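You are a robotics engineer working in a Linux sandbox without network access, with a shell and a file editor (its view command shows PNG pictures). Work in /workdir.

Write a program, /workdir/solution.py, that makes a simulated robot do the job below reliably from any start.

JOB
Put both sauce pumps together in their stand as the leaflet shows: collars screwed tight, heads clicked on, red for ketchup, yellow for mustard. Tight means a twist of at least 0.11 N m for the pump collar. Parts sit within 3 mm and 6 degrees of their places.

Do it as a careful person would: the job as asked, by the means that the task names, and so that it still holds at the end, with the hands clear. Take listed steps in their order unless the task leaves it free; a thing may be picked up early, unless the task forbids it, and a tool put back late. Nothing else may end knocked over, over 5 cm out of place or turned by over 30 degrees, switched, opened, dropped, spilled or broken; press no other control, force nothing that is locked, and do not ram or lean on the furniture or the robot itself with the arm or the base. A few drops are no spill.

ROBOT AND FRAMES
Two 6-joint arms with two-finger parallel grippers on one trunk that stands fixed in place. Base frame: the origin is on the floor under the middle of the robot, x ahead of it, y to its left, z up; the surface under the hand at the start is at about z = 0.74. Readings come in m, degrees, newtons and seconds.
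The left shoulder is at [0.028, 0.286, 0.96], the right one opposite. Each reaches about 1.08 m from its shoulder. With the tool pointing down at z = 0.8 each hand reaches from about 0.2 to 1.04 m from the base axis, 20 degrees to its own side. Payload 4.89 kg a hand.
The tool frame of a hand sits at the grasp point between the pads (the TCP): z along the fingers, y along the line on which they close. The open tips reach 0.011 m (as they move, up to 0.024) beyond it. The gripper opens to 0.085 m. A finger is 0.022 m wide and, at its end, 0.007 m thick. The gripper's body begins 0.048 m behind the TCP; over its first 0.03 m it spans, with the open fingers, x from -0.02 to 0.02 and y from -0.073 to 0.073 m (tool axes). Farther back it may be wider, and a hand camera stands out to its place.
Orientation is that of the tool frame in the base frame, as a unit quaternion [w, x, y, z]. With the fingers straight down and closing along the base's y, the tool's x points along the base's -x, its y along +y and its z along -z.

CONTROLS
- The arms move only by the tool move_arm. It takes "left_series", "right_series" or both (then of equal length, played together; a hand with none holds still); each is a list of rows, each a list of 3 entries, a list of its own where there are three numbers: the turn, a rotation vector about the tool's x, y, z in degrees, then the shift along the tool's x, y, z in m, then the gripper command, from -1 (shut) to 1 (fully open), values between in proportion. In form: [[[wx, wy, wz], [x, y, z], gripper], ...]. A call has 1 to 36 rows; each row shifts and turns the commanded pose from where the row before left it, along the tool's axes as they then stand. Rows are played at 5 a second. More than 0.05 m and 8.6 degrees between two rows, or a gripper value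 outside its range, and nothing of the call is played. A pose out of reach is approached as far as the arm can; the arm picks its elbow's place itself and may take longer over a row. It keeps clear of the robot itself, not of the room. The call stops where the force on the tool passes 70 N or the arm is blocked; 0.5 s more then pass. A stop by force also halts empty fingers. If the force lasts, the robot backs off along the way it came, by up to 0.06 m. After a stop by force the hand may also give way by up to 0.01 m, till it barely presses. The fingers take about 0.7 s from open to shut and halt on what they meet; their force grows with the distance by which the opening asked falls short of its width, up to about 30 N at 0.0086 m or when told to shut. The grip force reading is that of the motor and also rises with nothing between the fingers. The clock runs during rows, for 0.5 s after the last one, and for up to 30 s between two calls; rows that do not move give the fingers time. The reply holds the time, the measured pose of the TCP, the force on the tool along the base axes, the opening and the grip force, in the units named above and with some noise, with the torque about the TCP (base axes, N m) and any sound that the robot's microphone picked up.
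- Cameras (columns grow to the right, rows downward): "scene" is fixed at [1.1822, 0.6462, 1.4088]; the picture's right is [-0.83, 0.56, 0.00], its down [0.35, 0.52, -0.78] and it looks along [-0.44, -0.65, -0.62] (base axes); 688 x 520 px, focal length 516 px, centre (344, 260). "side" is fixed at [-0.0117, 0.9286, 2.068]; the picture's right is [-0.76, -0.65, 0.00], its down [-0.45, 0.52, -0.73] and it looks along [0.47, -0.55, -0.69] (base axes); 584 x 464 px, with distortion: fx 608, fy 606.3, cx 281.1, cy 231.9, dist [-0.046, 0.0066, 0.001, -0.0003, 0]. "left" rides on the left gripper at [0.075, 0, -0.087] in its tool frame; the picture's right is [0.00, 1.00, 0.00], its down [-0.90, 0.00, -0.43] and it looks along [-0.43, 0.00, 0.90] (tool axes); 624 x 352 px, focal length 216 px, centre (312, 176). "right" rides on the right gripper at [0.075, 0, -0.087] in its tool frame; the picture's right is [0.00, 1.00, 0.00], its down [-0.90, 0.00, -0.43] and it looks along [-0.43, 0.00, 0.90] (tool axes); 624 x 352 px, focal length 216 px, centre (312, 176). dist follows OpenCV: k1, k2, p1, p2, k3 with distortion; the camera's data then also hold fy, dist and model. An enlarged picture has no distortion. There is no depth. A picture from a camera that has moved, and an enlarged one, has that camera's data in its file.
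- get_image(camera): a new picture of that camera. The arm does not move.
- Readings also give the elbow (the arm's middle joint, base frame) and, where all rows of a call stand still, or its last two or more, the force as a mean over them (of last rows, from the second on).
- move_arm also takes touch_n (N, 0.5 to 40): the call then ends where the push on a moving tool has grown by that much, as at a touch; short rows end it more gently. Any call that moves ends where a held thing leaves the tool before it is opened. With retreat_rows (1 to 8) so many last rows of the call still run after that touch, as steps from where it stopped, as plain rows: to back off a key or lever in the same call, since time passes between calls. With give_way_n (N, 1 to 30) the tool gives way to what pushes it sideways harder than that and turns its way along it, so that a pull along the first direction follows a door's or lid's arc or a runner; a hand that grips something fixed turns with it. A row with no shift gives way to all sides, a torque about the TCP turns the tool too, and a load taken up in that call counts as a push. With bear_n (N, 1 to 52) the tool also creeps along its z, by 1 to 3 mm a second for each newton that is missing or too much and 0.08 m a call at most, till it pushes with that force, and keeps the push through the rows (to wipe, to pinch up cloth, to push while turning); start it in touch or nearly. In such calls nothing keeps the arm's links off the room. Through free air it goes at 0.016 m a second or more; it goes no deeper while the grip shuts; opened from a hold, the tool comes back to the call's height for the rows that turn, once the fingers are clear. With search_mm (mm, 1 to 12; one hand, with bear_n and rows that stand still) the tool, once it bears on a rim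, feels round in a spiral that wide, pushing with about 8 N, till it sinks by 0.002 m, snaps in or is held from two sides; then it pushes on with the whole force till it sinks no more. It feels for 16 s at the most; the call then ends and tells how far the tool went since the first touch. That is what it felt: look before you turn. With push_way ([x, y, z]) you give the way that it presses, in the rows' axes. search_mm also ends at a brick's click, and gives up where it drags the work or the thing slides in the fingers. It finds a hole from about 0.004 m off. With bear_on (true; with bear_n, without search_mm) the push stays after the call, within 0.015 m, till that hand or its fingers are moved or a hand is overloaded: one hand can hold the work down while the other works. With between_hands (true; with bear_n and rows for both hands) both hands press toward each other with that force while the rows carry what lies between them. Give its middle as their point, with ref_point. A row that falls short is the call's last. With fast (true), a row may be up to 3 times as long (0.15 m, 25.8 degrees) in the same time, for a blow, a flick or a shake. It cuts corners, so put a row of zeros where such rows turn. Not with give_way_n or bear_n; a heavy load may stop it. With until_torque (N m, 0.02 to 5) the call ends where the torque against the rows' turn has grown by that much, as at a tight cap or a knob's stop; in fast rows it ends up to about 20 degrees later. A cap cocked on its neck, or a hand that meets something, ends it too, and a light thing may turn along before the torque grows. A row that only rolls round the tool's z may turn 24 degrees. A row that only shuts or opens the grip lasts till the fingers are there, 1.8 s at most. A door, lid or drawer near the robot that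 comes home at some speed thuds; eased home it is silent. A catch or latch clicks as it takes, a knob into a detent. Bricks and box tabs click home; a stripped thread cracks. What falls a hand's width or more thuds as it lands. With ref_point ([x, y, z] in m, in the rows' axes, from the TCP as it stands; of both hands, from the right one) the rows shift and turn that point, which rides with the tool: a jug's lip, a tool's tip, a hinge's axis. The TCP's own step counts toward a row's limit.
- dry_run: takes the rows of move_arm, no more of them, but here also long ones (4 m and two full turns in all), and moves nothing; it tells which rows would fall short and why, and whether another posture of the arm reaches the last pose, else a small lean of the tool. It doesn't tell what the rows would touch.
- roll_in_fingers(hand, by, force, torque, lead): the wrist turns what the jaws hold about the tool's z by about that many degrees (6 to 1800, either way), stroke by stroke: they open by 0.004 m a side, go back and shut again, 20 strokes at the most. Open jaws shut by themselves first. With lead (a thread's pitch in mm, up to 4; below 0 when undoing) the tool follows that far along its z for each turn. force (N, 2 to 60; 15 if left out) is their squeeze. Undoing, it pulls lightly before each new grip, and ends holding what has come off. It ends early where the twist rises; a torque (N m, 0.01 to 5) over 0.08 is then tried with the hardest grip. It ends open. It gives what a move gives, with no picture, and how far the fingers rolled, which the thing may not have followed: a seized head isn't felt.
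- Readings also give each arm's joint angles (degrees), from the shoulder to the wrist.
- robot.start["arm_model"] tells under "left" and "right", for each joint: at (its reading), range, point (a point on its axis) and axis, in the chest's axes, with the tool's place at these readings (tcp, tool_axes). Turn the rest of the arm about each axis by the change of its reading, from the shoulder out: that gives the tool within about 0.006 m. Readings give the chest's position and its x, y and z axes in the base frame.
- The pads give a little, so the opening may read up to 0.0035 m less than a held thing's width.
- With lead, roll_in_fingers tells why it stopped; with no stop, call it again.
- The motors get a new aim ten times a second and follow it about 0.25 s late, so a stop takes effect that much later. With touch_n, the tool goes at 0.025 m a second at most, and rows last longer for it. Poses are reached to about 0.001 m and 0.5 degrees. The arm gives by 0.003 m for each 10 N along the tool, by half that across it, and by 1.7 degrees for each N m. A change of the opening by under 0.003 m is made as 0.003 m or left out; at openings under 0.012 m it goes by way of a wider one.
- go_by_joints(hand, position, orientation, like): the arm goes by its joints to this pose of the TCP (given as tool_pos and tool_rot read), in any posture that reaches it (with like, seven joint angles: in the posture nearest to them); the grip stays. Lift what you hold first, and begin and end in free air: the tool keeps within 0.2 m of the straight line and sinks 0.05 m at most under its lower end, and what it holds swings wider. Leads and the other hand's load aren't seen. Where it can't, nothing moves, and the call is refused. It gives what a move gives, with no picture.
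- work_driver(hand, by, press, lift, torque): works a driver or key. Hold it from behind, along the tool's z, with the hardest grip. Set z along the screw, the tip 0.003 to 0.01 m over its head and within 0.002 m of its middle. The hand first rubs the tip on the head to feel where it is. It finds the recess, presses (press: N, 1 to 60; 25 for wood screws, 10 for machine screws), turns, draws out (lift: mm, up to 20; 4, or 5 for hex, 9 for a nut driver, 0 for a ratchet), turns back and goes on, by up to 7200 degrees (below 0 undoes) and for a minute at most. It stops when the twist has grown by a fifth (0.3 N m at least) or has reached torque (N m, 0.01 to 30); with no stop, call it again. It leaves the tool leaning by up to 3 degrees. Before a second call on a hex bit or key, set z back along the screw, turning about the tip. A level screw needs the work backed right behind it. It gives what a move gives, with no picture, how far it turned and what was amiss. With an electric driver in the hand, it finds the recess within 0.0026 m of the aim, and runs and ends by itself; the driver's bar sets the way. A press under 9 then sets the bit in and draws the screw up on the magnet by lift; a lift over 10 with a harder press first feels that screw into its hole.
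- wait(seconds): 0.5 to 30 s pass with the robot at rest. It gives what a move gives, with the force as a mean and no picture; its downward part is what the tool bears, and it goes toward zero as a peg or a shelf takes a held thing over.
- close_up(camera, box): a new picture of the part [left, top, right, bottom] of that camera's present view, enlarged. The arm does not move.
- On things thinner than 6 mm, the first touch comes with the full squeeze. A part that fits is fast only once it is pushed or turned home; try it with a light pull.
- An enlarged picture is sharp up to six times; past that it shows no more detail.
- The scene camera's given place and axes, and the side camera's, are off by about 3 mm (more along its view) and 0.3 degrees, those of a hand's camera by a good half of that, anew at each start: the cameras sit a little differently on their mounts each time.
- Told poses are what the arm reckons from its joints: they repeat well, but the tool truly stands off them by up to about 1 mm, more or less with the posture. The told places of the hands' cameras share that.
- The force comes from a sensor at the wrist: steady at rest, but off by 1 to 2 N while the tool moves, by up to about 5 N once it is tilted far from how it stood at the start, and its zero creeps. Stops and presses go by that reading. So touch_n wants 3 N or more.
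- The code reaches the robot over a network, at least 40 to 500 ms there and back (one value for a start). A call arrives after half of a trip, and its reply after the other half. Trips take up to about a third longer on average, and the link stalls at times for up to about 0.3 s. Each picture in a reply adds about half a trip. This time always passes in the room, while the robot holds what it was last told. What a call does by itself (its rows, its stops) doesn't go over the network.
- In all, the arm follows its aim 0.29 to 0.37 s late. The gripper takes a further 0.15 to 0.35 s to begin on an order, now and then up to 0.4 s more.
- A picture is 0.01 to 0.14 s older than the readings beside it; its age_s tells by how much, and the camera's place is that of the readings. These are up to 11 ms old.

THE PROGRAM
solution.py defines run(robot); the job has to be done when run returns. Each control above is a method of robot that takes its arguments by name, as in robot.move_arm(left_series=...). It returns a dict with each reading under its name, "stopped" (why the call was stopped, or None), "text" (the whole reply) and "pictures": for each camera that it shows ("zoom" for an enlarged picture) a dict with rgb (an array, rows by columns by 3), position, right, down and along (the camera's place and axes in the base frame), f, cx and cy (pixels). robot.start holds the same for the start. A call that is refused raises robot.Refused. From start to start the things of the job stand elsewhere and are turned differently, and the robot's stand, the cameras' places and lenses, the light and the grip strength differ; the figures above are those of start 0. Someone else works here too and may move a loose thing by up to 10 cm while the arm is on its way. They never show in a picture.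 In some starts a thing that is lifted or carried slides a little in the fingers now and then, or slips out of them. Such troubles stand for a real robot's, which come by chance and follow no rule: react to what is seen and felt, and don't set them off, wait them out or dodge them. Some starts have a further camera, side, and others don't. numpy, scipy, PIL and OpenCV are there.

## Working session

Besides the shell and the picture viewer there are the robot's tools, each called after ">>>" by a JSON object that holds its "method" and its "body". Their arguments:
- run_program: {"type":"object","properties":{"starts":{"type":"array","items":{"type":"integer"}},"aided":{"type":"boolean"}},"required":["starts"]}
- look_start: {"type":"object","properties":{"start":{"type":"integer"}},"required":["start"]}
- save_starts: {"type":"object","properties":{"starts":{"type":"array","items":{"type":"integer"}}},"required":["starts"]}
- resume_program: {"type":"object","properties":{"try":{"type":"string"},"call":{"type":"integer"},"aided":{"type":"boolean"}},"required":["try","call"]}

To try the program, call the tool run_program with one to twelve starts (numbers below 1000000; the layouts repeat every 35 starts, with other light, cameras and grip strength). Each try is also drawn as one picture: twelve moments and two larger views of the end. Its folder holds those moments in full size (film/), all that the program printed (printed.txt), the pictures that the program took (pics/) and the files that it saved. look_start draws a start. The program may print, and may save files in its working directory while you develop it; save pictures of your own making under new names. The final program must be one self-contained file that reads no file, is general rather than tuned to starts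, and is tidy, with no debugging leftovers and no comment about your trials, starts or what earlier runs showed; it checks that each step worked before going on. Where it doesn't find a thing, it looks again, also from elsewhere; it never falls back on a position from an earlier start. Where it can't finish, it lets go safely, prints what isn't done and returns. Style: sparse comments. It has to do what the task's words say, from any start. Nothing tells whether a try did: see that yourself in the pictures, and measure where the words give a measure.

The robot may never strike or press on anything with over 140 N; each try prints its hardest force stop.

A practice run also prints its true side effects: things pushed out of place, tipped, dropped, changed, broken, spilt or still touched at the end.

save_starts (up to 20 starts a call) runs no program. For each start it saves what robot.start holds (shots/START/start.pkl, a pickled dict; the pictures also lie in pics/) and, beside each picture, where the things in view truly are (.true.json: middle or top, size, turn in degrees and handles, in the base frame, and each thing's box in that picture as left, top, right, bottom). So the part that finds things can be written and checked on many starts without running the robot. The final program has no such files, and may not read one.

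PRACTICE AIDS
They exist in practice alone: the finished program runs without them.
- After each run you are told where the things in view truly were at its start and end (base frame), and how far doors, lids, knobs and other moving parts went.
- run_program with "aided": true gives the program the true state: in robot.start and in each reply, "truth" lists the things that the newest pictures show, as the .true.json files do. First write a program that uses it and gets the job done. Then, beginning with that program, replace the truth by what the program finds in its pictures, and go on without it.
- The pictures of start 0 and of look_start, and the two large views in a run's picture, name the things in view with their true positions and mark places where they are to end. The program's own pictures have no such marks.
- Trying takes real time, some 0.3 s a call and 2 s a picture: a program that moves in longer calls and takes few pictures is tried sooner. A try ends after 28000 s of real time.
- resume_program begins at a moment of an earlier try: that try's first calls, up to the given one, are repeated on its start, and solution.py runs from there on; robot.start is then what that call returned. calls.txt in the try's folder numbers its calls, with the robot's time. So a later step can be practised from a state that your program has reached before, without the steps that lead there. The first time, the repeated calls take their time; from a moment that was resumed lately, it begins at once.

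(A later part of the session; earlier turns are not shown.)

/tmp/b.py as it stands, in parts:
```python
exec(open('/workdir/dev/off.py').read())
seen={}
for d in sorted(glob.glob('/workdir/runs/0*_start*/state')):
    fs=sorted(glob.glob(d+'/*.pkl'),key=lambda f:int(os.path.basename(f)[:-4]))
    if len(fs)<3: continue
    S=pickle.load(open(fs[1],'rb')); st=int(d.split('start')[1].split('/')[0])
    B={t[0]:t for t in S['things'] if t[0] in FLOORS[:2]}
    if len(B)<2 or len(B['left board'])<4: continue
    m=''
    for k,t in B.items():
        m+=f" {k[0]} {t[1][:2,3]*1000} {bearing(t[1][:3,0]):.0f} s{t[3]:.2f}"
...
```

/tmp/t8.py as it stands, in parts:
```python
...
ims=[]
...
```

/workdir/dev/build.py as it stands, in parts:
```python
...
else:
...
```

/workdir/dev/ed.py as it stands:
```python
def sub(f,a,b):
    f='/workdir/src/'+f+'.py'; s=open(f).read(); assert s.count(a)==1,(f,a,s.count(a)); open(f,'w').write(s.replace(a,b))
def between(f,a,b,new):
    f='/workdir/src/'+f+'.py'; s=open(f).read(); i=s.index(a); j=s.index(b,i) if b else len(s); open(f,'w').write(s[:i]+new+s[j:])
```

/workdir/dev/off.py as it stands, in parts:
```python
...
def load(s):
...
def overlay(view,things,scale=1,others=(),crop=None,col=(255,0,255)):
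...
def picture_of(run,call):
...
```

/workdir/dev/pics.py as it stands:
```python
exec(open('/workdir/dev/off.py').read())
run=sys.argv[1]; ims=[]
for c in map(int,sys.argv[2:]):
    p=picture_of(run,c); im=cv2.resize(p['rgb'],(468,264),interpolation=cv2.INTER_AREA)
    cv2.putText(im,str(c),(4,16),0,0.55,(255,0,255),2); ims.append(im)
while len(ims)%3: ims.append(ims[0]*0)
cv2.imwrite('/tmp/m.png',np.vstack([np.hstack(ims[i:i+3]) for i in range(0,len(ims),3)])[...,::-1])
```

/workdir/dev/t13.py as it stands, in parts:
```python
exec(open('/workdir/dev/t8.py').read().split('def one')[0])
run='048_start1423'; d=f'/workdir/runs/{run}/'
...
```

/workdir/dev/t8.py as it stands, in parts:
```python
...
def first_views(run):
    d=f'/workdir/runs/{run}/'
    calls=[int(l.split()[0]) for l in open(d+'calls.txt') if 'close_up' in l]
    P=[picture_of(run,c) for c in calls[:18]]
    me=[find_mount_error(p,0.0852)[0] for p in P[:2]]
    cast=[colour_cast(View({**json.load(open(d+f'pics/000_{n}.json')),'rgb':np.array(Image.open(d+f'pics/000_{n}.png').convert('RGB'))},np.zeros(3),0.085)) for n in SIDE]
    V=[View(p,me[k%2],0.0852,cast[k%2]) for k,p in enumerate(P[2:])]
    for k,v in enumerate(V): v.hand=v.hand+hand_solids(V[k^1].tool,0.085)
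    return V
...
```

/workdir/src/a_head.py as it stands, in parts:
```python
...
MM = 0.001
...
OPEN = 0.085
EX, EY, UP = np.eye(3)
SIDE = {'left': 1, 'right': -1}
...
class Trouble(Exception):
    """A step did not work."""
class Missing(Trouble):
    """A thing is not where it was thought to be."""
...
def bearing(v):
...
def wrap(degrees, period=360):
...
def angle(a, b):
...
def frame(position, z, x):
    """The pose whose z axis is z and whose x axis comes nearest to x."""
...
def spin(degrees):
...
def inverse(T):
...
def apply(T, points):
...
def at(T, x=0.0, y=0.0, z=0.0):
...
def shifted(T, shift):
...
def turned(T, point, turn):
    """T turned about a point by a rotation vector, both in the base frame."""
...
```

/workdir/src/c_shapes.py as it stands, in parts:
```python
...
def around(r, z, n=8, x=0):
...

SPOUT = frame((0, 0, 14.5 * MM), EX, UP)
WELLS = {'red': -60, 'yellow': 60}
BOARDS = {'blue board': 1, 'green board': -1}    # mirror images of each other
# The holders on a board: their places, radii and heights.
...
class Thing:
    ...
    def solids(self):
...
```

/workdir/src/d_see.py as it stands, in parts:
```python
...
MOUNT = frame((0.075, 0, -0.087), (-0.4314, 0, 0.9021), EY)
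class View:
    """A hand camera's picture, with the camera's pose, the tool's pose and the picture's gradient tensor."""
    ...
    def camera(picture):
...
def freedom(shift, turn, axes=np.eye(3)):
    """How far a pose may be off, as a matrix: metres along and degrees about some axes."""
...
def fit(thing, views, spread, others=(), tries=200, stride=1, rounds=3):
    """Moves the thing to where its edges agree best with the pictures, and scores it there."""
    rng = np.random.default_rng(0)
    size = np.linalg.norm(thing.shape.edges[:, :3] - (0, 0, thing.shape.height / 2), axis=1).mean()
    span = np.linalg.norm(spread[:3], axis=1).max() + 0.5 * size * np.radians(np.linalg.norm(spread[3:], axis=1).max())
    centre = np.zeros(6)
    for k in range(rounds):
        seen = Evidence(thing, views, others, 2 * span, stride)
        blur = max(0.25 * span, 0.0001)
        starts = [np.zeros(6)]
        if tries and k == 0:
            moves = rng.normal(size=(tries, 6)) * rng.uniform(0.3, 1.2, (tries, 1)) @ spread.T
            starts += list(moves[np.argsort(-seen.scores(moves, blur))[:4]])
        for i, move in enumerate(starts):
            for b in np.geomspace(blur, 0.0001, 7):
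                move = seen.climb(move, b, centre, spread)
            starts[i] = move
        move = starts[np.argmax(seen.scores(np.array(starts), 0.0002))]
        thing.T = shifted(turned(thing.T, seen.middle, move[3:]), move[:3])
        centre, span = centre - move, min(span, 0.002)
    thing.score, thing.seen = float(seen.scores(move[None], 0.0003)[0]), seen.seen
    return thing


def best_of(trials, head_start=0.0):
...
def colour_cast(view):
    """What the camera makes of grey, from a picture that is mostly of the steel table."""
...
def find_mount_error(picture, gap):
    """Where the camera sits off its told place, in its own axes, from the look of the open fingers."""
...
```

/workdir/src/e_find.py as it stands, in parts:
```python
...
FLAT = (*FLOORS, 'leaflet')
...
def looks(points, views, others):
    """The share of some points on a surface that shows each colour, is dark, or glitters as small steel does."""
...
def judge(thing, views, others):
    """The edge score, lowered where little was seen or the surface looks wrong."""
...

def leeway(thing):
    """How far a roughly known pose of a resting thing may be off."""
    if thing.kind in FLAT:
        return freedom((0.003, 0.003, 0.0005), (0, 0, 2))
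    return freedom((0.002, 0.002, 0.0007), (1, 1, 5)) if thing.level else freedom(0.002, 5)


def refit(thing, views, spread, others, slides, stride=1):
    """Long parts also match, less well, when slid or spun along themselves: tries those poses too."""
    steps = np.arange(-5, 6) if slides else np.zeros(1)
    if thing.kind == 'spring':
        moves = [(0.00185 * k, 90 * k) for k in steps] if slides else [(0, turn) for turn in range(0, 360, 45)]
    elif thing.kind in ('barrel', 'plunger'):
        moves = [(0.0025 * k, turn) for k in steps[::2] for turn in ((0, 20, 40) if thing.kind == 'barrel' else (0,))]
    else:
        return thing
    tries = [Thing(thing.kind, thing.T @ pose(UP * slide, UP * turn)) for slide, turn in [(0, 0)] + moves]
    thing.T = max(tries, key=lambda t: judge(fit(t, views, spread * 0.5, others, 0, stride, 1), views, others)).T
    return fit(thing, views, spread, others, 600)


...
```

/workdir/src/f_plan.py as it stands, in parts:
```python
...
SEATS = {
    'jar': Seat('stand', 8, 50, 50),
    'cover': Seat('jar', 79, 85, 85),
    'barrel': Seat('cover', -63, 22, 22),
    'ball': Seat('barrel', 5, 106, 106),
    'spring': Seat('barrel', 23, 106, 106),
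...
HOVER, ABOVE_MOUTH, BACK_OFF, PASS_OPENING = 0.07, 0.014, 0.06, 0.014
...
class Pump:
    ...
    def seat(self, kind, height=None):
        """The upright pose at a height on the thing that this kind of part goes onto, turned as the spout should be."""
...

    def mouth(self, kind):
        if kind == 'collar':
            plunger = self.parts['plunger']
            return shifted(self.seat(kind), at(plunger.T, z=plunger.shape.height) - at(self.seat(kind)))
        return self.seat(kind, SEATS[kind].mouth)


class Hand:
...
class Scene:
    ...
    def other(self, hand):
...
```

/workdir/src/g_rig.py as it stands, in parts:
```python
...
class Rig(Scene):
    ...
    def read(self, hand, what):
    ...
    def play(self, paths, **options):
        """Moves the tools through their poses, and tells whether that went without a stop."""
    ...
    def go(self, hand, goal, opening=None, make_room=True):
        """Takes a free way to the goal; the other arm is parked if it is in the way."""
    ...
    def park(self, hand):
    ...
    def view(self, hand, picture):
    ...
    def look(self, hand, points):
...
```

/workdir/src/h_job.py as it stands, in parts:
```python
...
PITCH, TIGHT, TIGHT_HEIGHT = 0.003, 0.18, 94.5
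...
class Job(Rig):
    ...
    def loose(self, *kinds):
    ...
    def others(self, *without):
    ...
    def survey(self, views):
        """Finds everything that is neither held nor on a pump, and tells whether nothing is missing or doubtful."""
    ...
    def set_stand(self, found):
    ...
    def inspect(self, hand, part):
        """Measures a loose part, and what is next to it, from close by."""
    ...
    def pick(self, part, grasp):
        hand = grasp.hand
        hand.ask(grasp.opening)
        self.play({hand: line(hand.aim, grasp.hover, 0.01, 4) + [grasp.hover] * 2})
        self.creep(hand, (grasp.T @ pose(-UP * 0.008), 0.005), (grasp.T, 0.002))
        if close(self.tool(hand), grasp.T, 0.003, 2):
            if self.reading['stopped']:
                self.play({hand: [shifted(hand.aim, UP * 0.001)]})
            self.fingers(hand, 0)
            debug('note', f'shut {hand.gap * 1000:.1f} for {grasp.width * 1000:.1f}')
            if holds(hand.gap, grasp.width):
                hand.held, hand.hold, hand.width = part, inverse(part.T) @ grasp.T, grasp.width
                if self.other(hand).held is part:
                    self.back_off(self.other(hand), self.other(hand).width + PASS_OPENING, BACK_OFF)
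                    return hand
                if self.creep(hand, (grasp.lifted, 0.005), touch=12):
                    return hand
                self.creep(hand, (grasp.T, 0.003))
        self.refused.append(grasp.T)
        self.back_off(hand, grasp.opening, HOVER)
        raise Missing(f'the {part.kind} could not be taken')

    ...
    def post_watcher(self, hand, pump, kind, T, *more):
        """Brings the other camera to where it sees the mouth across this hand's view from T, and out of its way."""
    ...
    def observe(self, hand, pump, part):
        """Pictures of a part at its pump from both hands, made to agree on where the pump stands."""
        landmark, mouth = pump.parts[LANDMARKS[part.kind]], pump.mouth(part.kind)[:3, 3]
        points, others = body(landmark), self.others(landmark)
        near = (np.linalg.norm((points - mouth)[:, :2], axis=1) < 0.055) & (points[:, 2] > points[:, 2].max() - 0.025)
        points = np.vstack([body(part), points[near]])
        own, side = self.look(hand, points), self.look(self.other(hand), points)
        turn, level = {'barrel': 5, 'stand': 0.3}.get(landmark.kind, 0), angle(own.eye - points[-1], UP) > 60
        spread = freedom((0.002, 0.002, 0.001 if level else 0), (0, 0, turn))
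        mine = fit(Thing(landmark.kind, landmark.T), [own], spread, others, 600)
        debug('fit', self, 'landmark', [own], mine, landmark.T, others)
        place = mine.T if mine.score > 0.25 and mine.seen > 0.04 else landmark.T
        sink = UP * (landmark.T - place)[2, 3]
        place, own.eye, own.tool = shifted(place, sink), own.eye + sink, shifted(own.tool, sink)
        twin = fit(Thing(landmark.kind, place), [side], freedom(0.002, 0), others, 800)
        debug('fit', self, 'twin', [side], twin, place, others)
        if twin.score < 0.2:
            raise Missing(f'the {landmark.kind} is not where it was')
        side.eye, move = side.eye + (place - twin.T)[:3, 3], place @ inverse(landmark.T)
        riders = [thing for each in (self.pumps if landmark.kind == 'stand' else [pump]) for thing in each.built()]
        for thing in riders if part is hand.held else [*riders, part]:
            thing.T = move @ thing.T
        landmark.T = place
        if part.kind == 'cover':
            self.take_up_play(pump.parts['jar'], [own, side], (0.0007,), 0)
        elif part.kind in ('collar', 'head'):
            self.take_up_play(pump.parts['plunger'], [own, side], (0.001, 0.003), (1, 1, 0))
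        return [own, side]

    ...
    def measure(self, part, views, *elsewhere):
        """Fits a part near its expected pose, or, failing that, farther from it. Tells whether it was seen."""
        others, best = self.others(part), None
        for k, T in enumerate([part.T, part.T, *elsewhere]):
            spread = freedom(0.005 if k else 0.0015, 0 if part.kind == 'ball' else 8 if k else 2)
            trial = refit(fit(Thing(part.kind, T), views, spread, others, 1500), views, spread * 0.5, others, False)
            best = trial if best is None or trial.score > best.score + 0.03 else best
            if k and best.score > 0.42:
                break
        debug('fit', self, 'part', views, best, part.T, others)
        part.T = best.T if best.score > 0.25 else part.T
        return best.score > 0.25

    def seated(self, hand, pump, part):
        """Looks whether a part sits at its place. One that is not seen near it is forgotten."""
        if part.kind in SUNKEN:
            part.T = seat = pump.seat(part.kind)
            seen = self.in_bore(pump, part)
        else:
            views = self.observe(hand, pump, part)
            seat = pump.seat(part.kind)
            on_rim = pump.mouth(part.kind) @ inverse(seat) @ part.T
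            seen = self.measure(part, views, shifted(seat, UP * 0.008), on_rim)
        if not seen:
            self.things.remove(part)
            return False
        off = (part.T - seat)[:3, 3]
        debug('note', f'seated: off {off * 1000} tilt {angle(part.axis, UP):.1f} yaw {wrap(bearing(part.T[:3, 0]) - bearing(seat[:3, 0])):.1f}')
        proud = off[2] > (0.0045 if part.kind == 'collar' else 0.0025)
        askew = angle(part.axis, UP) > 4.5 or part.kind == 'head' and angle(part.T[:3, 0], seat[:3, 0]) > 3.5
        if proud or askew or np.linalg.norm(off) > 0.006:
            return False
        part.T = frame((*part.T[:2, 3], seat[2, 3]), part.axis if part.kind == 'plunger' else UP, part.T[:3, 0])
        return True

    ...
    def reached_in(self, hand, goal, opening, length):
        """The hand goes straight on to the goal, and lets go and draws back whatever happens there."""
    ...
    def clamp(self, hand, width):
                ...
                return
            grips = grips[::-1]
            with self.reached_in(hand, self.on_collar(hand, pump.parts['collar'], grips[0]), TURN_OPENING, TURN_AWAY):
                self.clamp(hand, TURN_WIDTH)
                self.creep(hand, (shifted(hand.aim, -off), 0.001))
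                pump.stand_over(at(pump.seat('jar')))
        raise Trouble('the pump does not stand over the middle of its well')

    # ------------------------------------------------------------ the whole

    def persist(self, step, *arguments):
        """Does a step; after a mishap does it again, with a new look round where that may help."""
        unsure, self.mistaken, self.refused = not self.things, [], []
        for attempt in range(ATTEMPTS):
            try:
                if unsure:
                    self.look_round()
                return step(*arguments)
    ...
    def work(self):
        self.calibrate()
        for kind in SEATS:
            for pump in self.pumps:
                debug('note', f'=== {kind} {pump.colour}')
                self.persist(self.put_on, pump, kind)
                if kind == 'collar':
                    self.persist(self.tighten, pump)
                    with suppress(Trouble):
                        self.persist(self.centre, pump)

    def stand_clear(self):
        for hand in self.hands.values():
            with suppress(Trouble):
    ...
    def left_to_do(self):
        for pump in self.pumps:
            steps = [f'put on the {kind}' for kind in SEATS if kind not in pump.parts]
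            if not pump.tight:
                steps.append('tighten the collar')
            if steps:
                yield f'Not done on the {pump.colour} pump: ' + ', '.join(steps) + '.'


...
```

View /tmp/m.png

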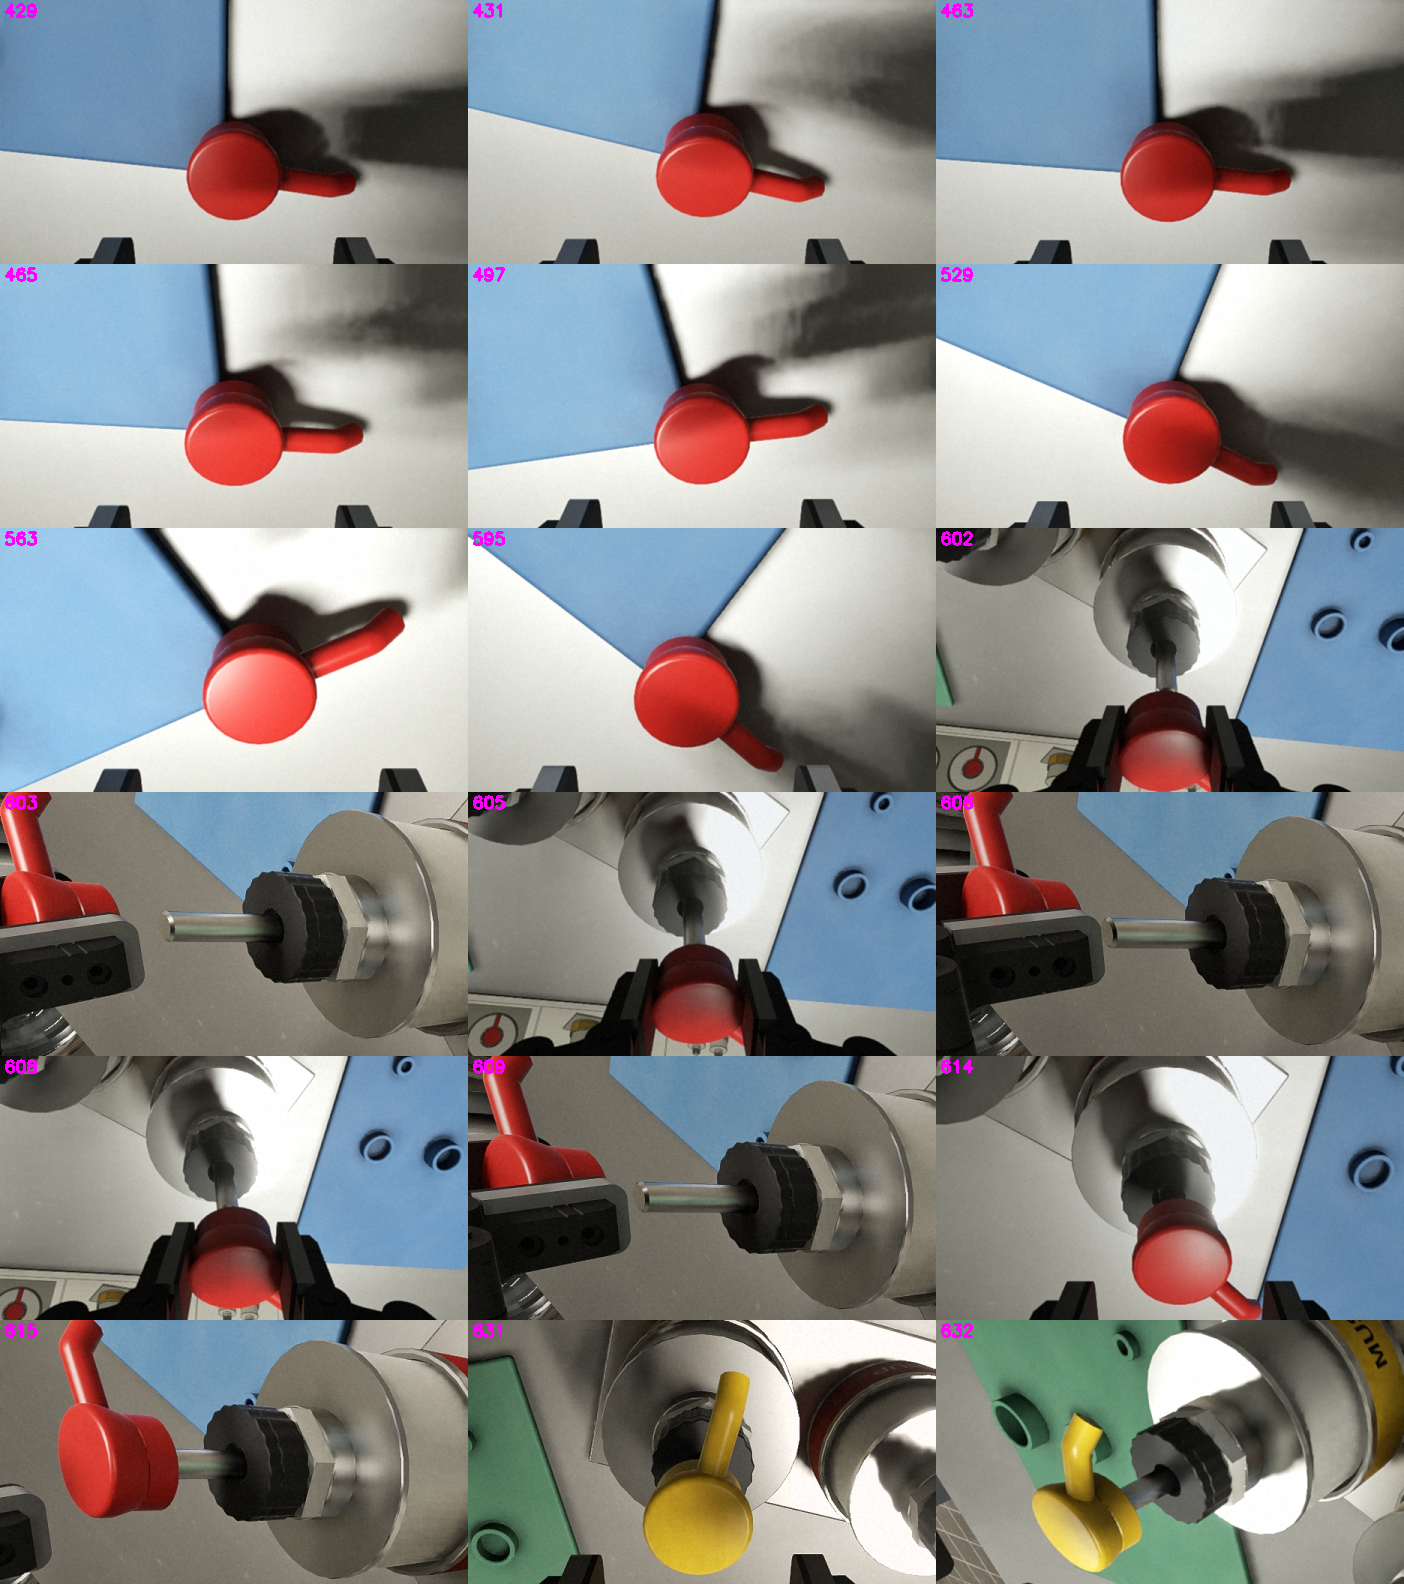

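```bash
cd /workdir && export OMP_NUM_THREADS=1 && cat > dev/rp.py <<'EOF'
exec(open('/workdir/dev/t8.py').read().split('def one')[0])
def replay(run,fresh=False):
    d=f'/workdir/runs/{run}/'
    calls=[int(l.split()[0]) for l in open(d+'calls.txt') if 'close_up' in l]
    job=Job.__new__(Job); job.hands={}
    for k,n in enumerate(SIDE):
        v=View({**json.load(open(d+f'pics/000_{n}.json')),'rgb':np.array(Image.open(d+f'pics/000_{n}.png').convert('RGB'))},np.zeros(3),0.085)
        job.hands[n]=Hand(n,v.tool,colour_cast(v)); job.hands[n].mount_error=find_mount_error(picture_of(run,calls[k]),0.0852)[0]
    job.things=[]; job.pumps=[Pump(c) for c in WELLS]; job.mistaken=[]; job.refused=[]
    f=f'/tmp/rp_{run}.pkl'
    if os.path.exists(f) and not fresh:
        job.things=[]
        for k,T,c,s in pickle.load(open(f,'rb')): job.things.append(Thing(k,T,c)); job.things[-1].score=s
        job.set_stand([t for t in job.things if t.kind=='stand'])
    else:
        job.survey(first_views(run)); pickle.dump([(t.kind,t.T,t.colour,t.score) for t in job.things],open(f,'wb'))
    return job
def pictures(job,run,hand,a,b=None,gap=OPEN):
    P={hand:picture_of(run,a)}
    if b: P[job.other(hand)]=picture_of(run,b)
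    for h,p in P.items(): h.aim=View.camera(p)@inverse(MOUNT); h.gap=gap if h is hand else OPEN
    job.look=lambda h,pts: job.view(h,P[h])
def build(job,upto='collar'):
    job.things=[t for t in job.things if t.kind in FLAT or t.kind=='head']
    for pump in job.pumps:
        for kind in SEATS:
            pump.parts[kind]=Thing(kind,pump.seat(kind,TIGHT_HEIGHT if kind=='collar' else None)); job.things.append(pump.parts[kind])
            if kind==upto: break
EOF
cat > dev/t14.py <<'EOF'
exec(open('/workdir/dev/rp.py').read())
run='051_start1426'; job=replay(run,'fresh' in sys.argv); L,R=job.hands.values(); red,yel=job.pumps
head=[t for t in job.loose('head') if t.colour=='red'][0]
print('survey',head.middle*1000,f'spout {bearing(head.T[:3,0]):.0f} tilt {angle(head.axis,UP):.0f} score {head.score:.2f}  (true spout {-98-90})')
build(job); ims=[]
def debug(what,*a):
    if what=='note': print(a[0])
    if what!='fit': return
    _,tag,views,t,before,others,*s=a
    print(f'   {tag} {t.kind} s{t.score:.2f} seen {t.seen:.2f} at {t.middle*1000} spout {bearing(t.T[:3,0]):.0f} tilt {angle(t.axis,UP):.1f}',s)
    if t.kind=='head': ims.extend(overlay(v,[t],0.75,others) for v in views)
W=pickle.load(open('/tmp/wrong.pkl','rb')) if os.path.exists('/tmp/wrong.pkl') else head.T
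pickle.dump(W,open('/tmp/wrong.pkl','wb'))
for c in (429,563,595):
    head.T=W; pictures(job,run,L,c,gap=0.05); t=time.time(); job.inspect(L,head); print(time.time()-t)
pictures(job,run,L,608,609,0.033); head.T=shifted(red.mouth('head'),UP*0.014); L.held=head
t=time.time(); job.measure(head,job.observe(L,red,head)); print(time.time()-t); L.held=None
pictures(job,run,L,614,615,0.045); head.T=red.seat('head'); print(job.seated(L,red,head))
h=[t for t in job.loose('head') if t.colour=='yellow'][0]; pictures(job,run,R,631,632,0.045); h.T=yel.seat('head'); print(job.seated(R,yel,h))
while len(ims)%3: ims.append(ims[0]*0)
cv2.imwrite('/tmp/m.png',np.vstack([np.hstack(ims[i:i+3]) for i in range(0,len(ims),3)])[...,::-1])
EOF
rm -f /tmp/wrong.pkl; python3 dev/t14.py
```

```text
survey [698.36 299.67 756.49] spout -85 tilt 17 score 0.35  (true spout -188)
   inspect head s0.47 seen 0.41 at [699.07 300.32 756.24] spout -91 tilt 15.7 [np.float64(0.3420719157193861)]
0.13904976844787598
   inspect head s0.54 seen 0.40 at [700.57 300.52 756.2 ] spout -85 tilt 13.2 [np.float64(0.3917902112098922)]
0.1176912784576416
   inspect head s0.56 seen 0.40 at [699.15 299.67 756.14] spout -84 tilt 13.6 [np.float64(0.40371433545757107)]
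0.10686993598937988
   landmark cover s0.42 seen 0.38 at [799.99 -43.56 838.  ] spout 155 tilt 0.0 []
   twin cover s0.54 seen 0.34 at [798.03 -44.81 836.74] spout 155 tilt 0.0 []
   stem plunger s0.41 seen 0.45 at [799.88 -43.29 876.  ] spout 155 tilt 0.4 []
   part head s0.30 seen 0.48 at [799.48 -42.34 940.41] spout 155 tilt 0.3 []
0.3434267044067383
   landmark cover s0.48 seen 0.37 at [799.69 -43.11 838.  ] spout 155 tilt 0.0 []
   twin cover s0.56 seen 0.32 at [797.68 -44.58 836.71] spout 155 tilt 0.0 []
   stem plunger s0.35 seen 0.15 at [799.32 -43.09 876.  ] spout 155 tilt 0.4 []
   part head s0.33 seen 0.79 at [799.24 -42.07 915.8 ] spout 155 tilt 1.2 []
seated: off [-0.45  0.73  0.8 ] tilt 1.2 yaw 0.1
True
   landmark cover s0.57 seen 0.36 at [ 747.56 -156.93  838.  ] spout 155 tilt 0.0 []
   twin cover s0.62 seen 0.34 at [ 748.33 -155.64  836.52] spout 155 tilt 0.0 []
   stem plunger s0.43 seen 0.12 at [ 747.44 -157.01  876.  ] spout 155 tilt 0.1 []
   part head s0.51 seen 0.82 at [ 746.75 -157.03  916.49] spout 155 tilt 1.1 []
seated: off [-0.42  0.02  1.5 ] tilt 1.1 yaw 0.2
True
```

```bash
cd /workdir && export OMP_NUM_THREADS=1 && cat > /tmp/e3.py <<'EOF'
exec(open('/workdir/dev/ed.py').read())
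sub('c_shapes', '''SPOUT = frame((0, 0, 14.5 * MM), EX, UP)
''', '''SPOUT = frame((0, 0, 14.5 * MM), EX, UP)
SPOUT_SKIN = apply(SPOUT, np.vstack([around(3.4, x) for x in (22, 26, 30, 34)]) * MM)
''')
sub('e_find', '''def leeway(thing):''', '''def spout_shows(head, views, others):
    """The head's body is round: only its spout tells how it is turned."""
    share = looks(apply(head.T, SPOUT_SKIN), views, others + head.solids())
    return max(share[colour] for colour in WELLS) > 0.6


def leeway(thing):''')
sub('e_find', '''    """Long parts also match, less well, when slid or spun along themselves: tries those poses too."""''',
 '''    """Some parts also match, less well, when slid along or spun about their axis: tries those poses too."""''')
sub('e_find', '''    else:
        return thing
    tries = [''', '''    elif thing.kind == 'head':
        moves = [(0, turn) for turn in range(6, 360, 6)
                 if spout_shows(Thing('head', thing.T @ spin(turn)), views, others)]
    else:
        return thing
    tries = [''')
sub('h_job', '''        for thing in riders if part is hand.held else [*riders, part]:
''', '''        for thing in {*riders, part} - {hand.held}:
''')
sub('h_job', '''        return best.score > 0.25

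''', '''        return best.score > 0.25

''')
sub('h_job', '''            seen = self.measure(part, views, shifted(seat, UP * 0.008), on_rim)
''', '''            seen = self.measure(part, views, shifted(seat, UP * 0.008), on_rim)
            seen = seen and (part.kind != 'head' or spout_shows(part, views, self.others(part)))
''')
sub('h_job', '''        askew = angle(part.axis, UP) > 4.5 or part.kind == 'head' and angle(part.T[:3, 0], seat[:3, 0]) > 3.5
        if proud or askew or np.linalg.norm(off) > 0.006:
''', '''        if proud or angle(part.axis, UP) > 4.5 or np.linalg.norm(off) > 0.006:
''')
sub('h_job', '''    # ------------------------------------------------------------ the whole
''', '''    # ------------------------------------------------------------ the head

    def aim_spout(self, pump):
        """A head that is on turns with its plunger: brings its spout to the front."""
        head = pump.parts['head']
        for _ in range(6):
            grasp = pump.spout_error() and self.grasp(head, list(self.hands.values()), pump, 0)
            if not grasp:
                break
            hand, hold, opening = grasp.hand, inverse(head.T) @ grasp.T, grasp.opening
            self.post_watcher(hand, pump, 'head', grasp.hover, grasp.T)
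            self.go(hand, grasp.hover, opening)
            self.measure(head, self.observe(hand, pump, head))
            with self.reached_in(hand, head.T @ hold, opening, HOVER):
                self.clamp(hand, grasp.width)
                turns = np.linspace(0, np.clip(pump.spout_error(), -60, 60), 12)
                self.play({hand: [turned(hand.aim, at(head.T), -UP * turn) for turn in turns]})
                head.T = hand.aim @ inverse(hold)
            self.measure(head, self.observe(hand, pump, head))
        if pump.spout_error():
            raise Trouble('the spout does not point to the front')

    # ------------------------------------------------------------ the whole
''')
sub('h_job', '''                        self.persist(self.centre, pump)
''', '''                        self.persist(self.centre, pump)
        for pump in self.pumps:
            self.persist(self.aim_spout, pump)
''')
sub('h_job', '''                steps.append('tighten the collar')
''', '''                steps.append('tighten the collar')
            if 'head' in pump.parts and pump.spout_error():
                steps.append('turn the spout to the front')
''')
sub('f_plan', '''    def mouth(self, kind):
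''', '''    def spout_error(self):
        """By how many degrees the spout is off the front; zero where that is too little to matter."""
        error = wrap(bearing(self.parts['head'].T[:3, 0]) - bearing(self.seat('head')[:3, 0]))
        return error if abs(error) > 3 else 0

    def mouth(self, kind):
''')
EOF
python3 /tmp/e3.py && python3 dev/build.py && python3 dev/t14.py fresh
```

```text
2296 lines
survey [698.22 299.33 757.82] spout 170 tilt 12 score 0.49  (true spout -188)
   inspect head s0.54 seen 0.40 at [699.43 300.39 755.94] spout -91 tilt 13.9 [np.float64(0.39364113995382294)]
0.26316046714782715
   inspect head s0.72 seen 0.41 at [700.7  300.68 755.95] spout 173 tilt 12.2 [np.float64(0.5247706749392416)]
0.2285301685333252
   inspect head s0.72 seen 0.38 at [699.14 299.71 755.95] spout 172 tilt 12.9 [np.float64(0.5177932614933425)]
0.2585141658782959
   landmark cover s0.42 seen 0.38 at [799.99 -43.56 838.  ] spout 155 tilt 0.0 []
   twin cover s0.54 seen 0.34 at [798.03 -44.81 836.74] spout 155 tilt 0.0 []
   stem plunger s0.41 seen 0.45 at [799.88 -43.29 876.  ] spout 155 tilt 0.4 []
   part head s0.46 seen 0.53 at [799.53 -42.33 940.24] spout 52 tilt 1.4 []
1.0698745250701904
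   landmark cover s0.48 seen 0.37 at [799.69 -43.11 838.  ] spout 155 tilt 0.0 []
   twin cover s0.56 seen 0.32 at [797.68 -44.58 836.71] spout 155 tilt 0.0 []
   stem plunger s0.35 seen 0.15 at [799.32 -43.09 876.  ] spout 155 tilt 0.4 []
   part head s0.47 seen 0.83 at [799.22 -42.12 915.77] spout 50 tilt 1.9 []
seated: off [-0.57  0.58  0.77] tilt 1.9 yaw -104.6
True
   landmark cover s0.57 seen 0.36 at [ 747.56 -156.93  838.  ] spout 155 tilt 0.0 []
   twin cover s0.62 seen 0.34 at [ 748.33 -155.64  836.52] spout 155 tilt 0.0 []
   stem plunger s0.43 seen 0.12 at [ 747.44 -157.01  876.  ] spout 155 tilt 0.1 []
   part head s0.52 seen 0.82 at [ 746.69 -156.98  916.56] spout 155 tilt 1.3 []
seated: off [-0.44  0.08  1.56] tilt 1.3 yaw 0.1
True
```

View /tmp/m.png

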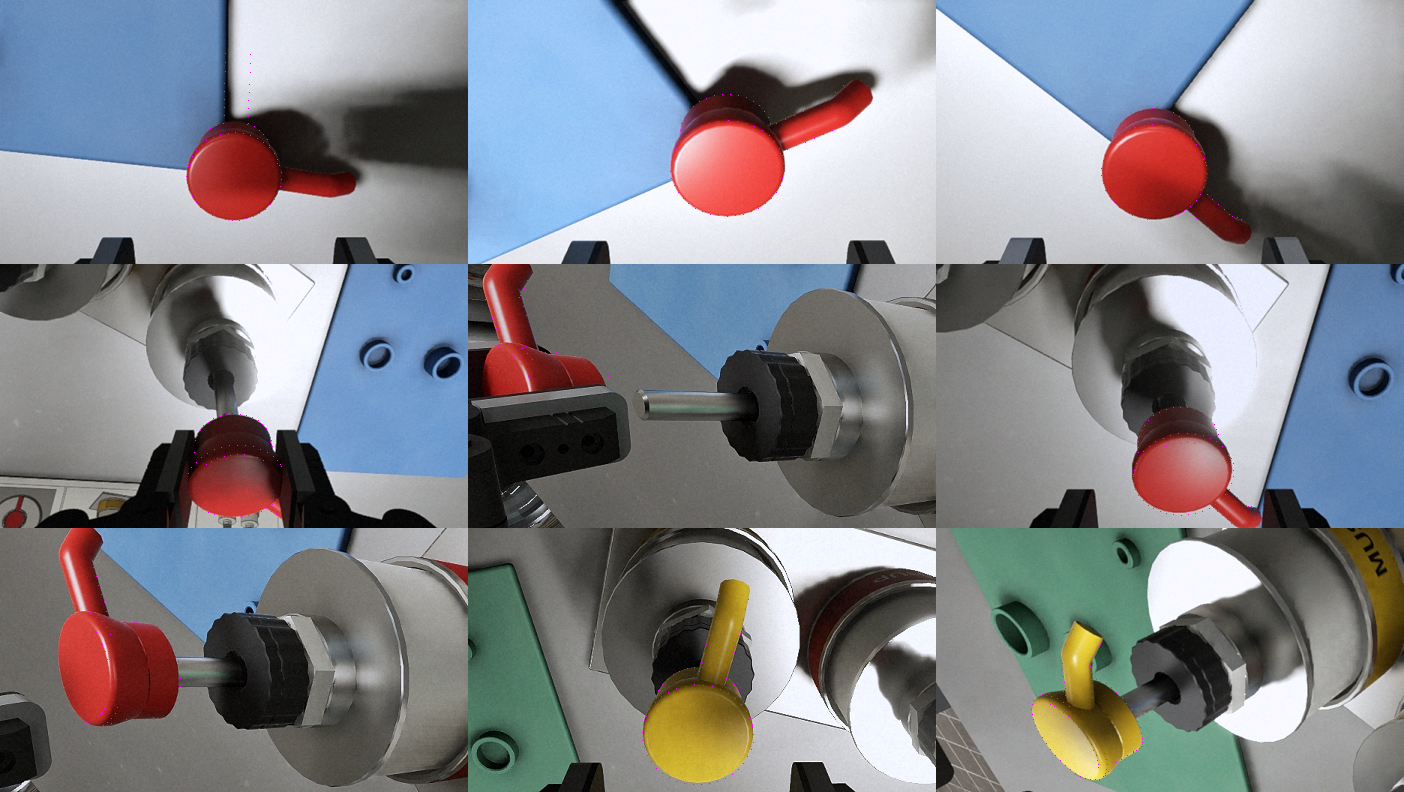

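```bash
cd /workdir && export OMP_NUM_THREADS=1 && cat > dev/t15.py <<'EOF'
exec(open('/workdir/dev/rp.py').read())
run='051_start1426'; job=replay(run); L,R=job.hands.values()
head=[t for t in job.loose('head') if t.colour=='red'][0]; build(job)
W=pickle.load(open('/tmp/wrong.pkl','rb'))
for c in (429,431,463,465,497,529):
    pictures(job,run,L,c,gap=0.05); v=job.look(L,None); others=job.others(head); spread=freedom((0.003,0.003,0.001),4)
    t=fit(Thing('head',W),[v],spread,others,600); out=[f'{c} now {t.score:.2f}']
    for turn in range(0,360,6):
        h=Thing('head',t.T@spin(turn)); sh=looks(apply(h.T,SPOUT_SKIN),[v],others+h.solids())['red']
        if sh>0.2 or turn==0:
            fit(h,[v],spread*0.5,others,0,1,1); out.append(f'{turn}: share {sh:.2f} s {h.score:.2f} j {judge(h,[v],others):.2f}')
    print(' | '.join(out))
EOF
python3 dev/t15.py
```

```text
429 now 0.47 | 0: share 0.00 s 0.51 j 0.37 | 246: share 0.24 s 0.48 j 0.35 | 252: share 0.47 s 0.46 j 0.33 | 258: share 0.71 s 0.46 j 0.33 | 264: share 0.76 s 0.51 j 0.37 | 270: share 0.53 s 0.47 j 0.34 | 276: share 0.24 s 0.43 j 0.31
431 now 0.51 | 0: share 0.24 s 0.54 j 0.40 | 6: share 0.24 s 0.45 j 0.34 | 246: share 0.43 s 0.50 j 0.37 | 252: share 0.57 s 0.52 j 0.38 | 258: share 0.95 s 0.62 j 0.46 | 264: share 0.62 s 0.50 j 0.37 | 270: share 0.43 s 0.51 j 0.37 | 276: share 0.24 s 0.50 j 0.37
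463 now 0.47 | 0: share 0.00 s 0.48 j 0.35 | 240: share 0.29 s 0.47 j 0.34 | 246: share 0.53 s 0.50 j 0.36 | 252: share 0.94 s 0.63 j 0.46 | 258: share 0.71 s 0.46 j 0.34 | 264: share 0.47 s 0.52 j 0.38
465 now 0.51 | 0: share 0.19 s 0.53 j 0.39 | 240: share 0.38 s 0.51 j 0.37 | 246: share 0.57 s 0.52 j 0.38 | 252: share 0.76 s 0.56 j 0.41 | 258: share 0.86 s 0.70 j 0.51 | 264: share 0.48 s 0.54 j 0.40 | 270: share 0.29 s 0.51 j 0.38 | 342: share 0.24 s 0.48 j 0.35 | 348: share 0.24 s 0.49 j 0.36
497 now 0.53 | 0: share 0.00 s 0.54 j 0.40 | 246: share 0.47 s 0.50 j 0.37 | 252: share 0.71 s 0.56 j 0.41 | 258: share 0.94 s 0.69 j 0.50 | 264: share 0.59 s 0.51 j 0.37 | 270: share 0.35 s 0.50 j 0.37
529 now 0.54 | 0: share 0.00 s 0.55 j 0.40 | 246: share 0.35 s 0.54 j 0.39 | 252: share 0.65 s 0.53 j 0.38 | 258: share 0.94 s 0.67 j 0.48 | 264: share 0.65 s 0.51 j 0.37 | 270: share 0.35 s 0.51 j 0.37
```

```bash
cd /workdir && export OMP_NUM_THREADS=1 && cat > /tmp/e4.py <<'EOF'
exec(open('/workdir/dev/ed.py').read())
sub('e_find', "for turn in range(6, 360, 6)\n", "for turn in range(3, 360, 3)\n")
EOF
python3 /tmp/e4.py && python3 dev/build.py && cat > dev/t15.py <<'EOF'
exec(open('/workdir/dev/rp.py').read())
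run='051_start1426'; job=replay(run); L,R=job.hands.values()
head=[t for t in job.loose('head') if t.colour=='red'][0]; build(job)
W=pickle.load(open('/tmp/wrong.pkl','rb'))
for c in (429,431,463,465,497,529,563,595):
    out=[]
    for s in (0,40,100,160,200,300):
        pictures(job,run,L,c,gap=0.05); head.T=W@spin(s); t=time.time(); job.inspect(L,head); out.append(f'{bearing(head.T[:3,0]):.0f}/{angle(head.axis,UP):.0f}')
    print(c,out,time.time()-t)
EOF
python3 dev/t15.py; for r in 1431 1434; do awk '{print $1,$2,$4,$5,$6,$7,$8,$9}' runs/051_start$r/calls.txt | head -3; done
```

```text
2296 lines
429 ['171/14', '172/13', '172/13', '172/13', '172/13', '171/13'] 0.38697147369384766
431 ['173/13', '173/12', '173/13', '173/12', '173/13', '173/12'] 0.3691737651824951
463 ['172/13', '172/13', '172/13', '172/13', '172/13', '172/13'] 0.39412546157836914
465 ['173/12', '173/12', '173/12', '173/12', '173/12', '173/12'] 0.4214441776275635
497 ['172/13', '172/13', '172/12', '172/13', '171/14', '172/12'] 0.41193413734436035
529 ['172/14', '172/13', '171/14', '172/13', '172/13', '172/13'] 0.3847184181213379
563 ['173/12', '173/12', '173/12', '173/12', '173/12', '173/12'] 0.37377262115478516
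595 ['172/13', '172/13', '172/13', '172/13', '172/13', '172/13'] 0.39035987854003906
1 1.4 move_arm     
2 1.6 close_up     
3 2.0 close_up     
1 1.3 move_arm     
2 1.4 close_up     
3 1.8 close_up     
```

```bash
cd /workdir && for r in 1431 1434; do echo $r; awk '{printf "%s", substr($4,1,1)} END {print ""}' runs/051_start$r/calls.txt | python3 -c "
import sys,re
s=sys.stdin.read().strip()
for m in re.finditer('(mcc){8}',s): print(m.start()+1, s[max(0,m.start()-22):m.start()])
"; done; ls runs/051_start1434/film
```

```text
1431
5 mccm
71 mmmmmccmmmccmmcmmmmmmm
120 mmmmmmccmmmccmmcmmmmmm
285 mmmmmmccmmmccmmcmmmmmm
329 ccmmcmmmmmmccmmmccmmcm
1434
5 mccm
206 mmcmmcmmmmmmmccmmmmmmm
231 mccmccmccmccmccmccmccm
00_0s.png
01_22s.png
02_98s.png
03_135s.png
04_174s.png
05_218s.png
06_313s.png
07_398s.png
08_499s.png
09_640s.png
10_895s.png
11_1006s.png
```

```bash
cd /workdir && sed -n 186,208p runs/051_start1434/calls.txt | tr '\n' ';'; echo; sed -n 60,72p runs/051_start1431/calls.txt | tr '\n' ';'; python3 dev/pics.py 051_start1434 186 189 197 198 207 208 210 211 213 2>&1 | tail -2
```

```text
186 417.0 s close_up;187 422.3 s move_arm;188 426.6 s move_arm;189 426.7 s close_up;190 428.5 s move_arm;191 432.6 s move_arm;192 434.0 s move_arm;193 437.0 s move_arm;194 439.0 s move_arm;195 443.6 s move_arm;196 445.6 s move_arm;197 445.8 s close_up;198 446.0 s close_up;199 451.9 s move_arm;200 453.2 s move_arm;201 455.4 s move_arm;202 457.3 s move_arm;203 458.3 s move_arm;204 459.3 s move_arm;205 462.4 s move_arm;206 467.0 s move_arm;207 467.1 s close_up;208 467.4 s close_up;
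60 133.5 s close_up;61 137.3 s move_arm;62 139.7 s move_arm;63 139.8 s close_up;64 141.8 s move_arm;65 146.3 s move_arm;66 148.7 s move_arm;67 151.7 s move_arm;68 153.5 s move_arm;69 157.9 s move_arm;70 159.7 s move_arm;71 162.8 s move_arm;72 163.0 s close_up;
```

View /tmp/m.png

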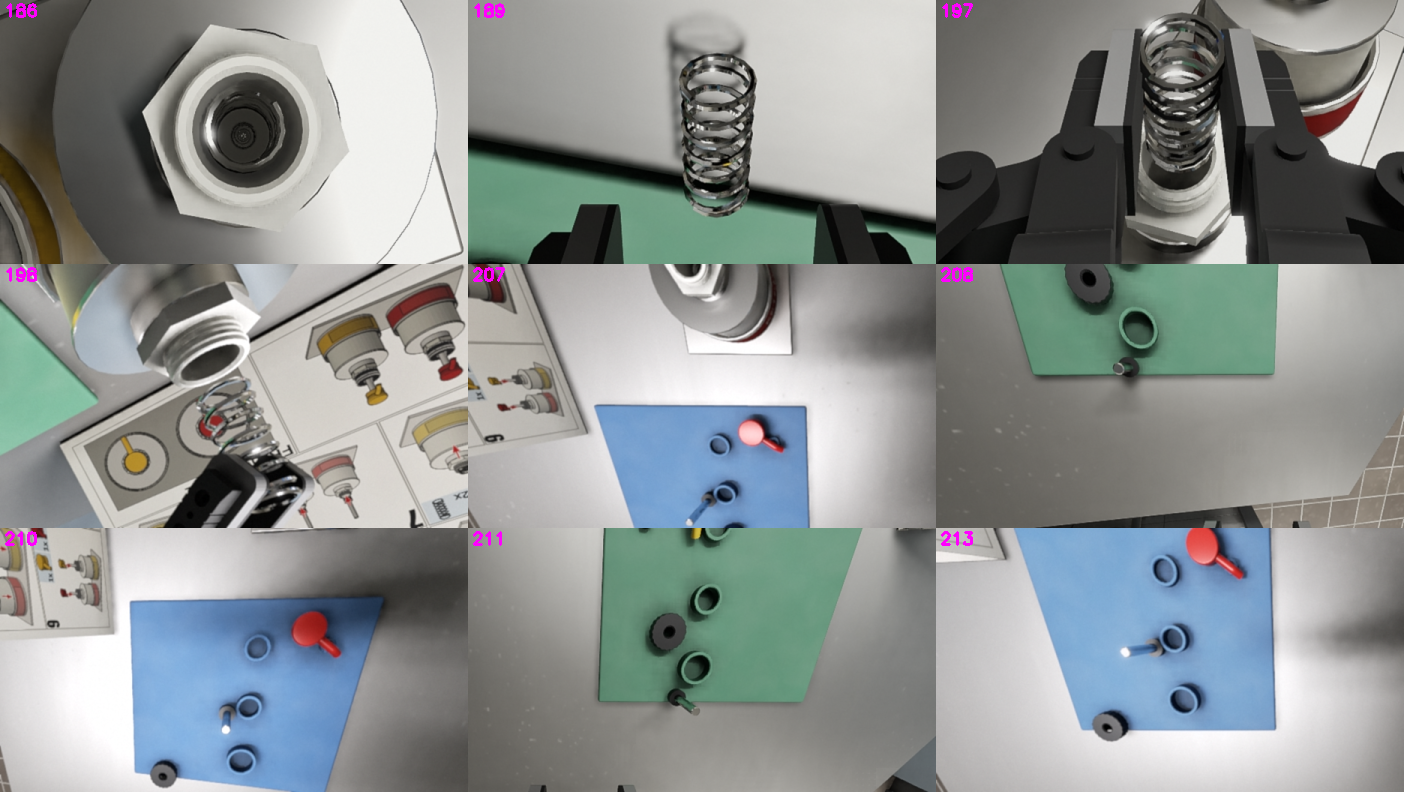

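```bash
cd /workdir && grep -l "arm was stopped" runs/0[2-5]*/log.txt; for f in $(grep -l "arm was stopped" runs/0[3-5]*/log.txt | tail -5); do echo $f; grep -B4 "arm was stopped" $f | cut -c1-420 | head -12; done; cat dev/resume.py
```

```text
runs/022_start0/log.txt
runs/022_start15/log.txt
runs/022_start3/log.txt
runs/036_start10/log.txt
runs/041_start85/log.txt
runs/036_start10/log.txt
    grasp left cover at [ 861.4  283.6  759.3] tilt 0 lean 0/0 low 11.5 open 59
    #20 inspect cover s0.63 seen 0.63 judged 0.51 moved [ 0.3 -0.2 -1.3] 0.2d tilt 0.4 TRUE err [ 1.7  1.4 -1.1] tilt 0
  shut 41.3 for 43.0
    [96 t198.7] left at [ 807.5  183.1  909.8] F [ 0.3  0.   0.2] gap 11.2 {} stopped in row 6 (left hand): the held thing left the tool; the comman ['heard: thud']
  TROUBLE [96 t198.7] Missing: the left arm was stopped on its way
runs/041_start85/log.txt
    grasp left plunger at [ 873.8  385.7  756.2] tilt 94 lean 19/75 low 38.0 open 26
    [219 t460.5] right at [ 606.9  218.2  952.5] F [ 2.4 -0.9  0.5] gap 85.1 {}  ['right hand out of reach, approached as far as the arm can: row 17 (row 17: the arm would meet the other arm; short by 0.011 m and 1.0 degrees)']
    [220 t461.4] right at [ 607.4  217.6  952.8] F [ 2.3 -0.9  0.5] gap 85.1 {}  ['right hand out of reach, approached as far as the arm can: row 1 (row 1: the arm would meet the other arm; short by 0.011 m and 1.0 degrees)']
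    [221 t462.4] right at [ 607.4  217.6  952.8] F [ 2.3 -0.8  0.7] gap 85.1 {}  ['right hand out of reach, approached as far as the arm can: row 1 (row 1: the arm would meet the other arm; short by 0.012 m and 1.0 degrees)']
  TROUBLE [221 t462.4] Missing: the right arm was stopped on its way
import sys,subprocess,pickle,base64
run,call,body=sys.argv[1:4]
state=base64.b64encode(open(f'/workdir/runs/{run}/state/{call}.pkl','rb').read())
open('/tmp/_res.py','w').write(f'''
import base64
def run(robot):
    S=pickle.loads(base64.b64decode({state!r}))
    spy=debug('start',robot)
    start=dict(robot.start); start['pictures']={{n:robot.get_image(camera=n)['pictures'][n] for n in SIDE}}
    spy.start=start
    job=Job(spy)
    for n,d in S['hands'].items():
        vars(job.hands[n]).update({{k:v for k,v in d.items() if k in ('aim','gap','grip','mount_error','calm','cast')}})
    job.things=[Thing(*t[:3]) for t in S['things']]
    for t,s in zip(job.things,S['things']): t.score=s[3] if len(s)>3 else 0.4
    for p,d in zip(job.pumps,S['pumps']): p.parts={{k:job.things[i] for k,i in d.items()}}
    resumed(job,robot)

'''+open(body).read())
subprocess.run(['python3','/workdir/dev/build.py','/tmp/_res.py'])
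```

```bash
cd /workdir && cat > /tmp/e5.py <<'EOF'
exec(open('/workdir/dev/ed.py').read())
sub('g_rig', """            if self.reading['stopped']:
                break
        raise Missing(f'the {hand.name} arm was stopped""", """            if self.reading['stopped']:
                break
            if make_room and 'other arm' in self.reading['text']:
                self.park(self.other(hand))
        raise Missing(f'the {hand.name} arm was stopped""")
EOF
python3 /tmp/e5.py; grep -A1 "=== head red" runs/050_*/log.txt | grep call
cat > /tmp/body_spout.py <<'EOF'
def resumed(job, robot):
    for p in job.pumps: p.tight = True
    seat = Pump.seat
    wrong = {'red': WRONG[0], 'yellow': WRONG[1]}
    Pump.seat = lambda self, kind, height=None: seat(self, kind, height) @ spin(wrong[self.colour] if kind == 'head' else 0)
    try:
        for pump in job.pumps:
            job.persist(job.put_on, pump, 'head')
        Pump.seat = seat
        for pump in job.pumps:
            debug('note', f'=== aim {pump.colour} {pump.spout_error():.1f}')
            job.persist(job.aim_spout, pump)
    except Exception as error:
        print('Stopped', error, traceback.format_exc())
    job.stand_clear()
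    print(list(job.left_to_do()))
EOF
(cat /tmp/body_spout.py; echo "WRONG = (-105, 7)") > /tmp/b.py; python3 dev/resume.py 050_start1423 $(grep -A1 "=== head red" runs/050_start1423/log.txt | grep call | awk '{print $2}') /tmp/b.py
```

```text
runs/050_start12/log.txt-   call 358 cpu 138
runs/050_start1421/log.txt-   call 341 cpu 133
runs/050_start1423/log.txt-   call 359 cpu 139
runs/050_start19/log.txt-   call 347 cpu 127
runs/050_start25/log.txt-   call 382 cpu 145
runs/050_start3/log.txt-   call 365 cpu 140
runs/050_start30/log.txt-   call 407 cpu 146
runs/050_start33/log.txt-   call 368 cpu 139
2331 lines
```

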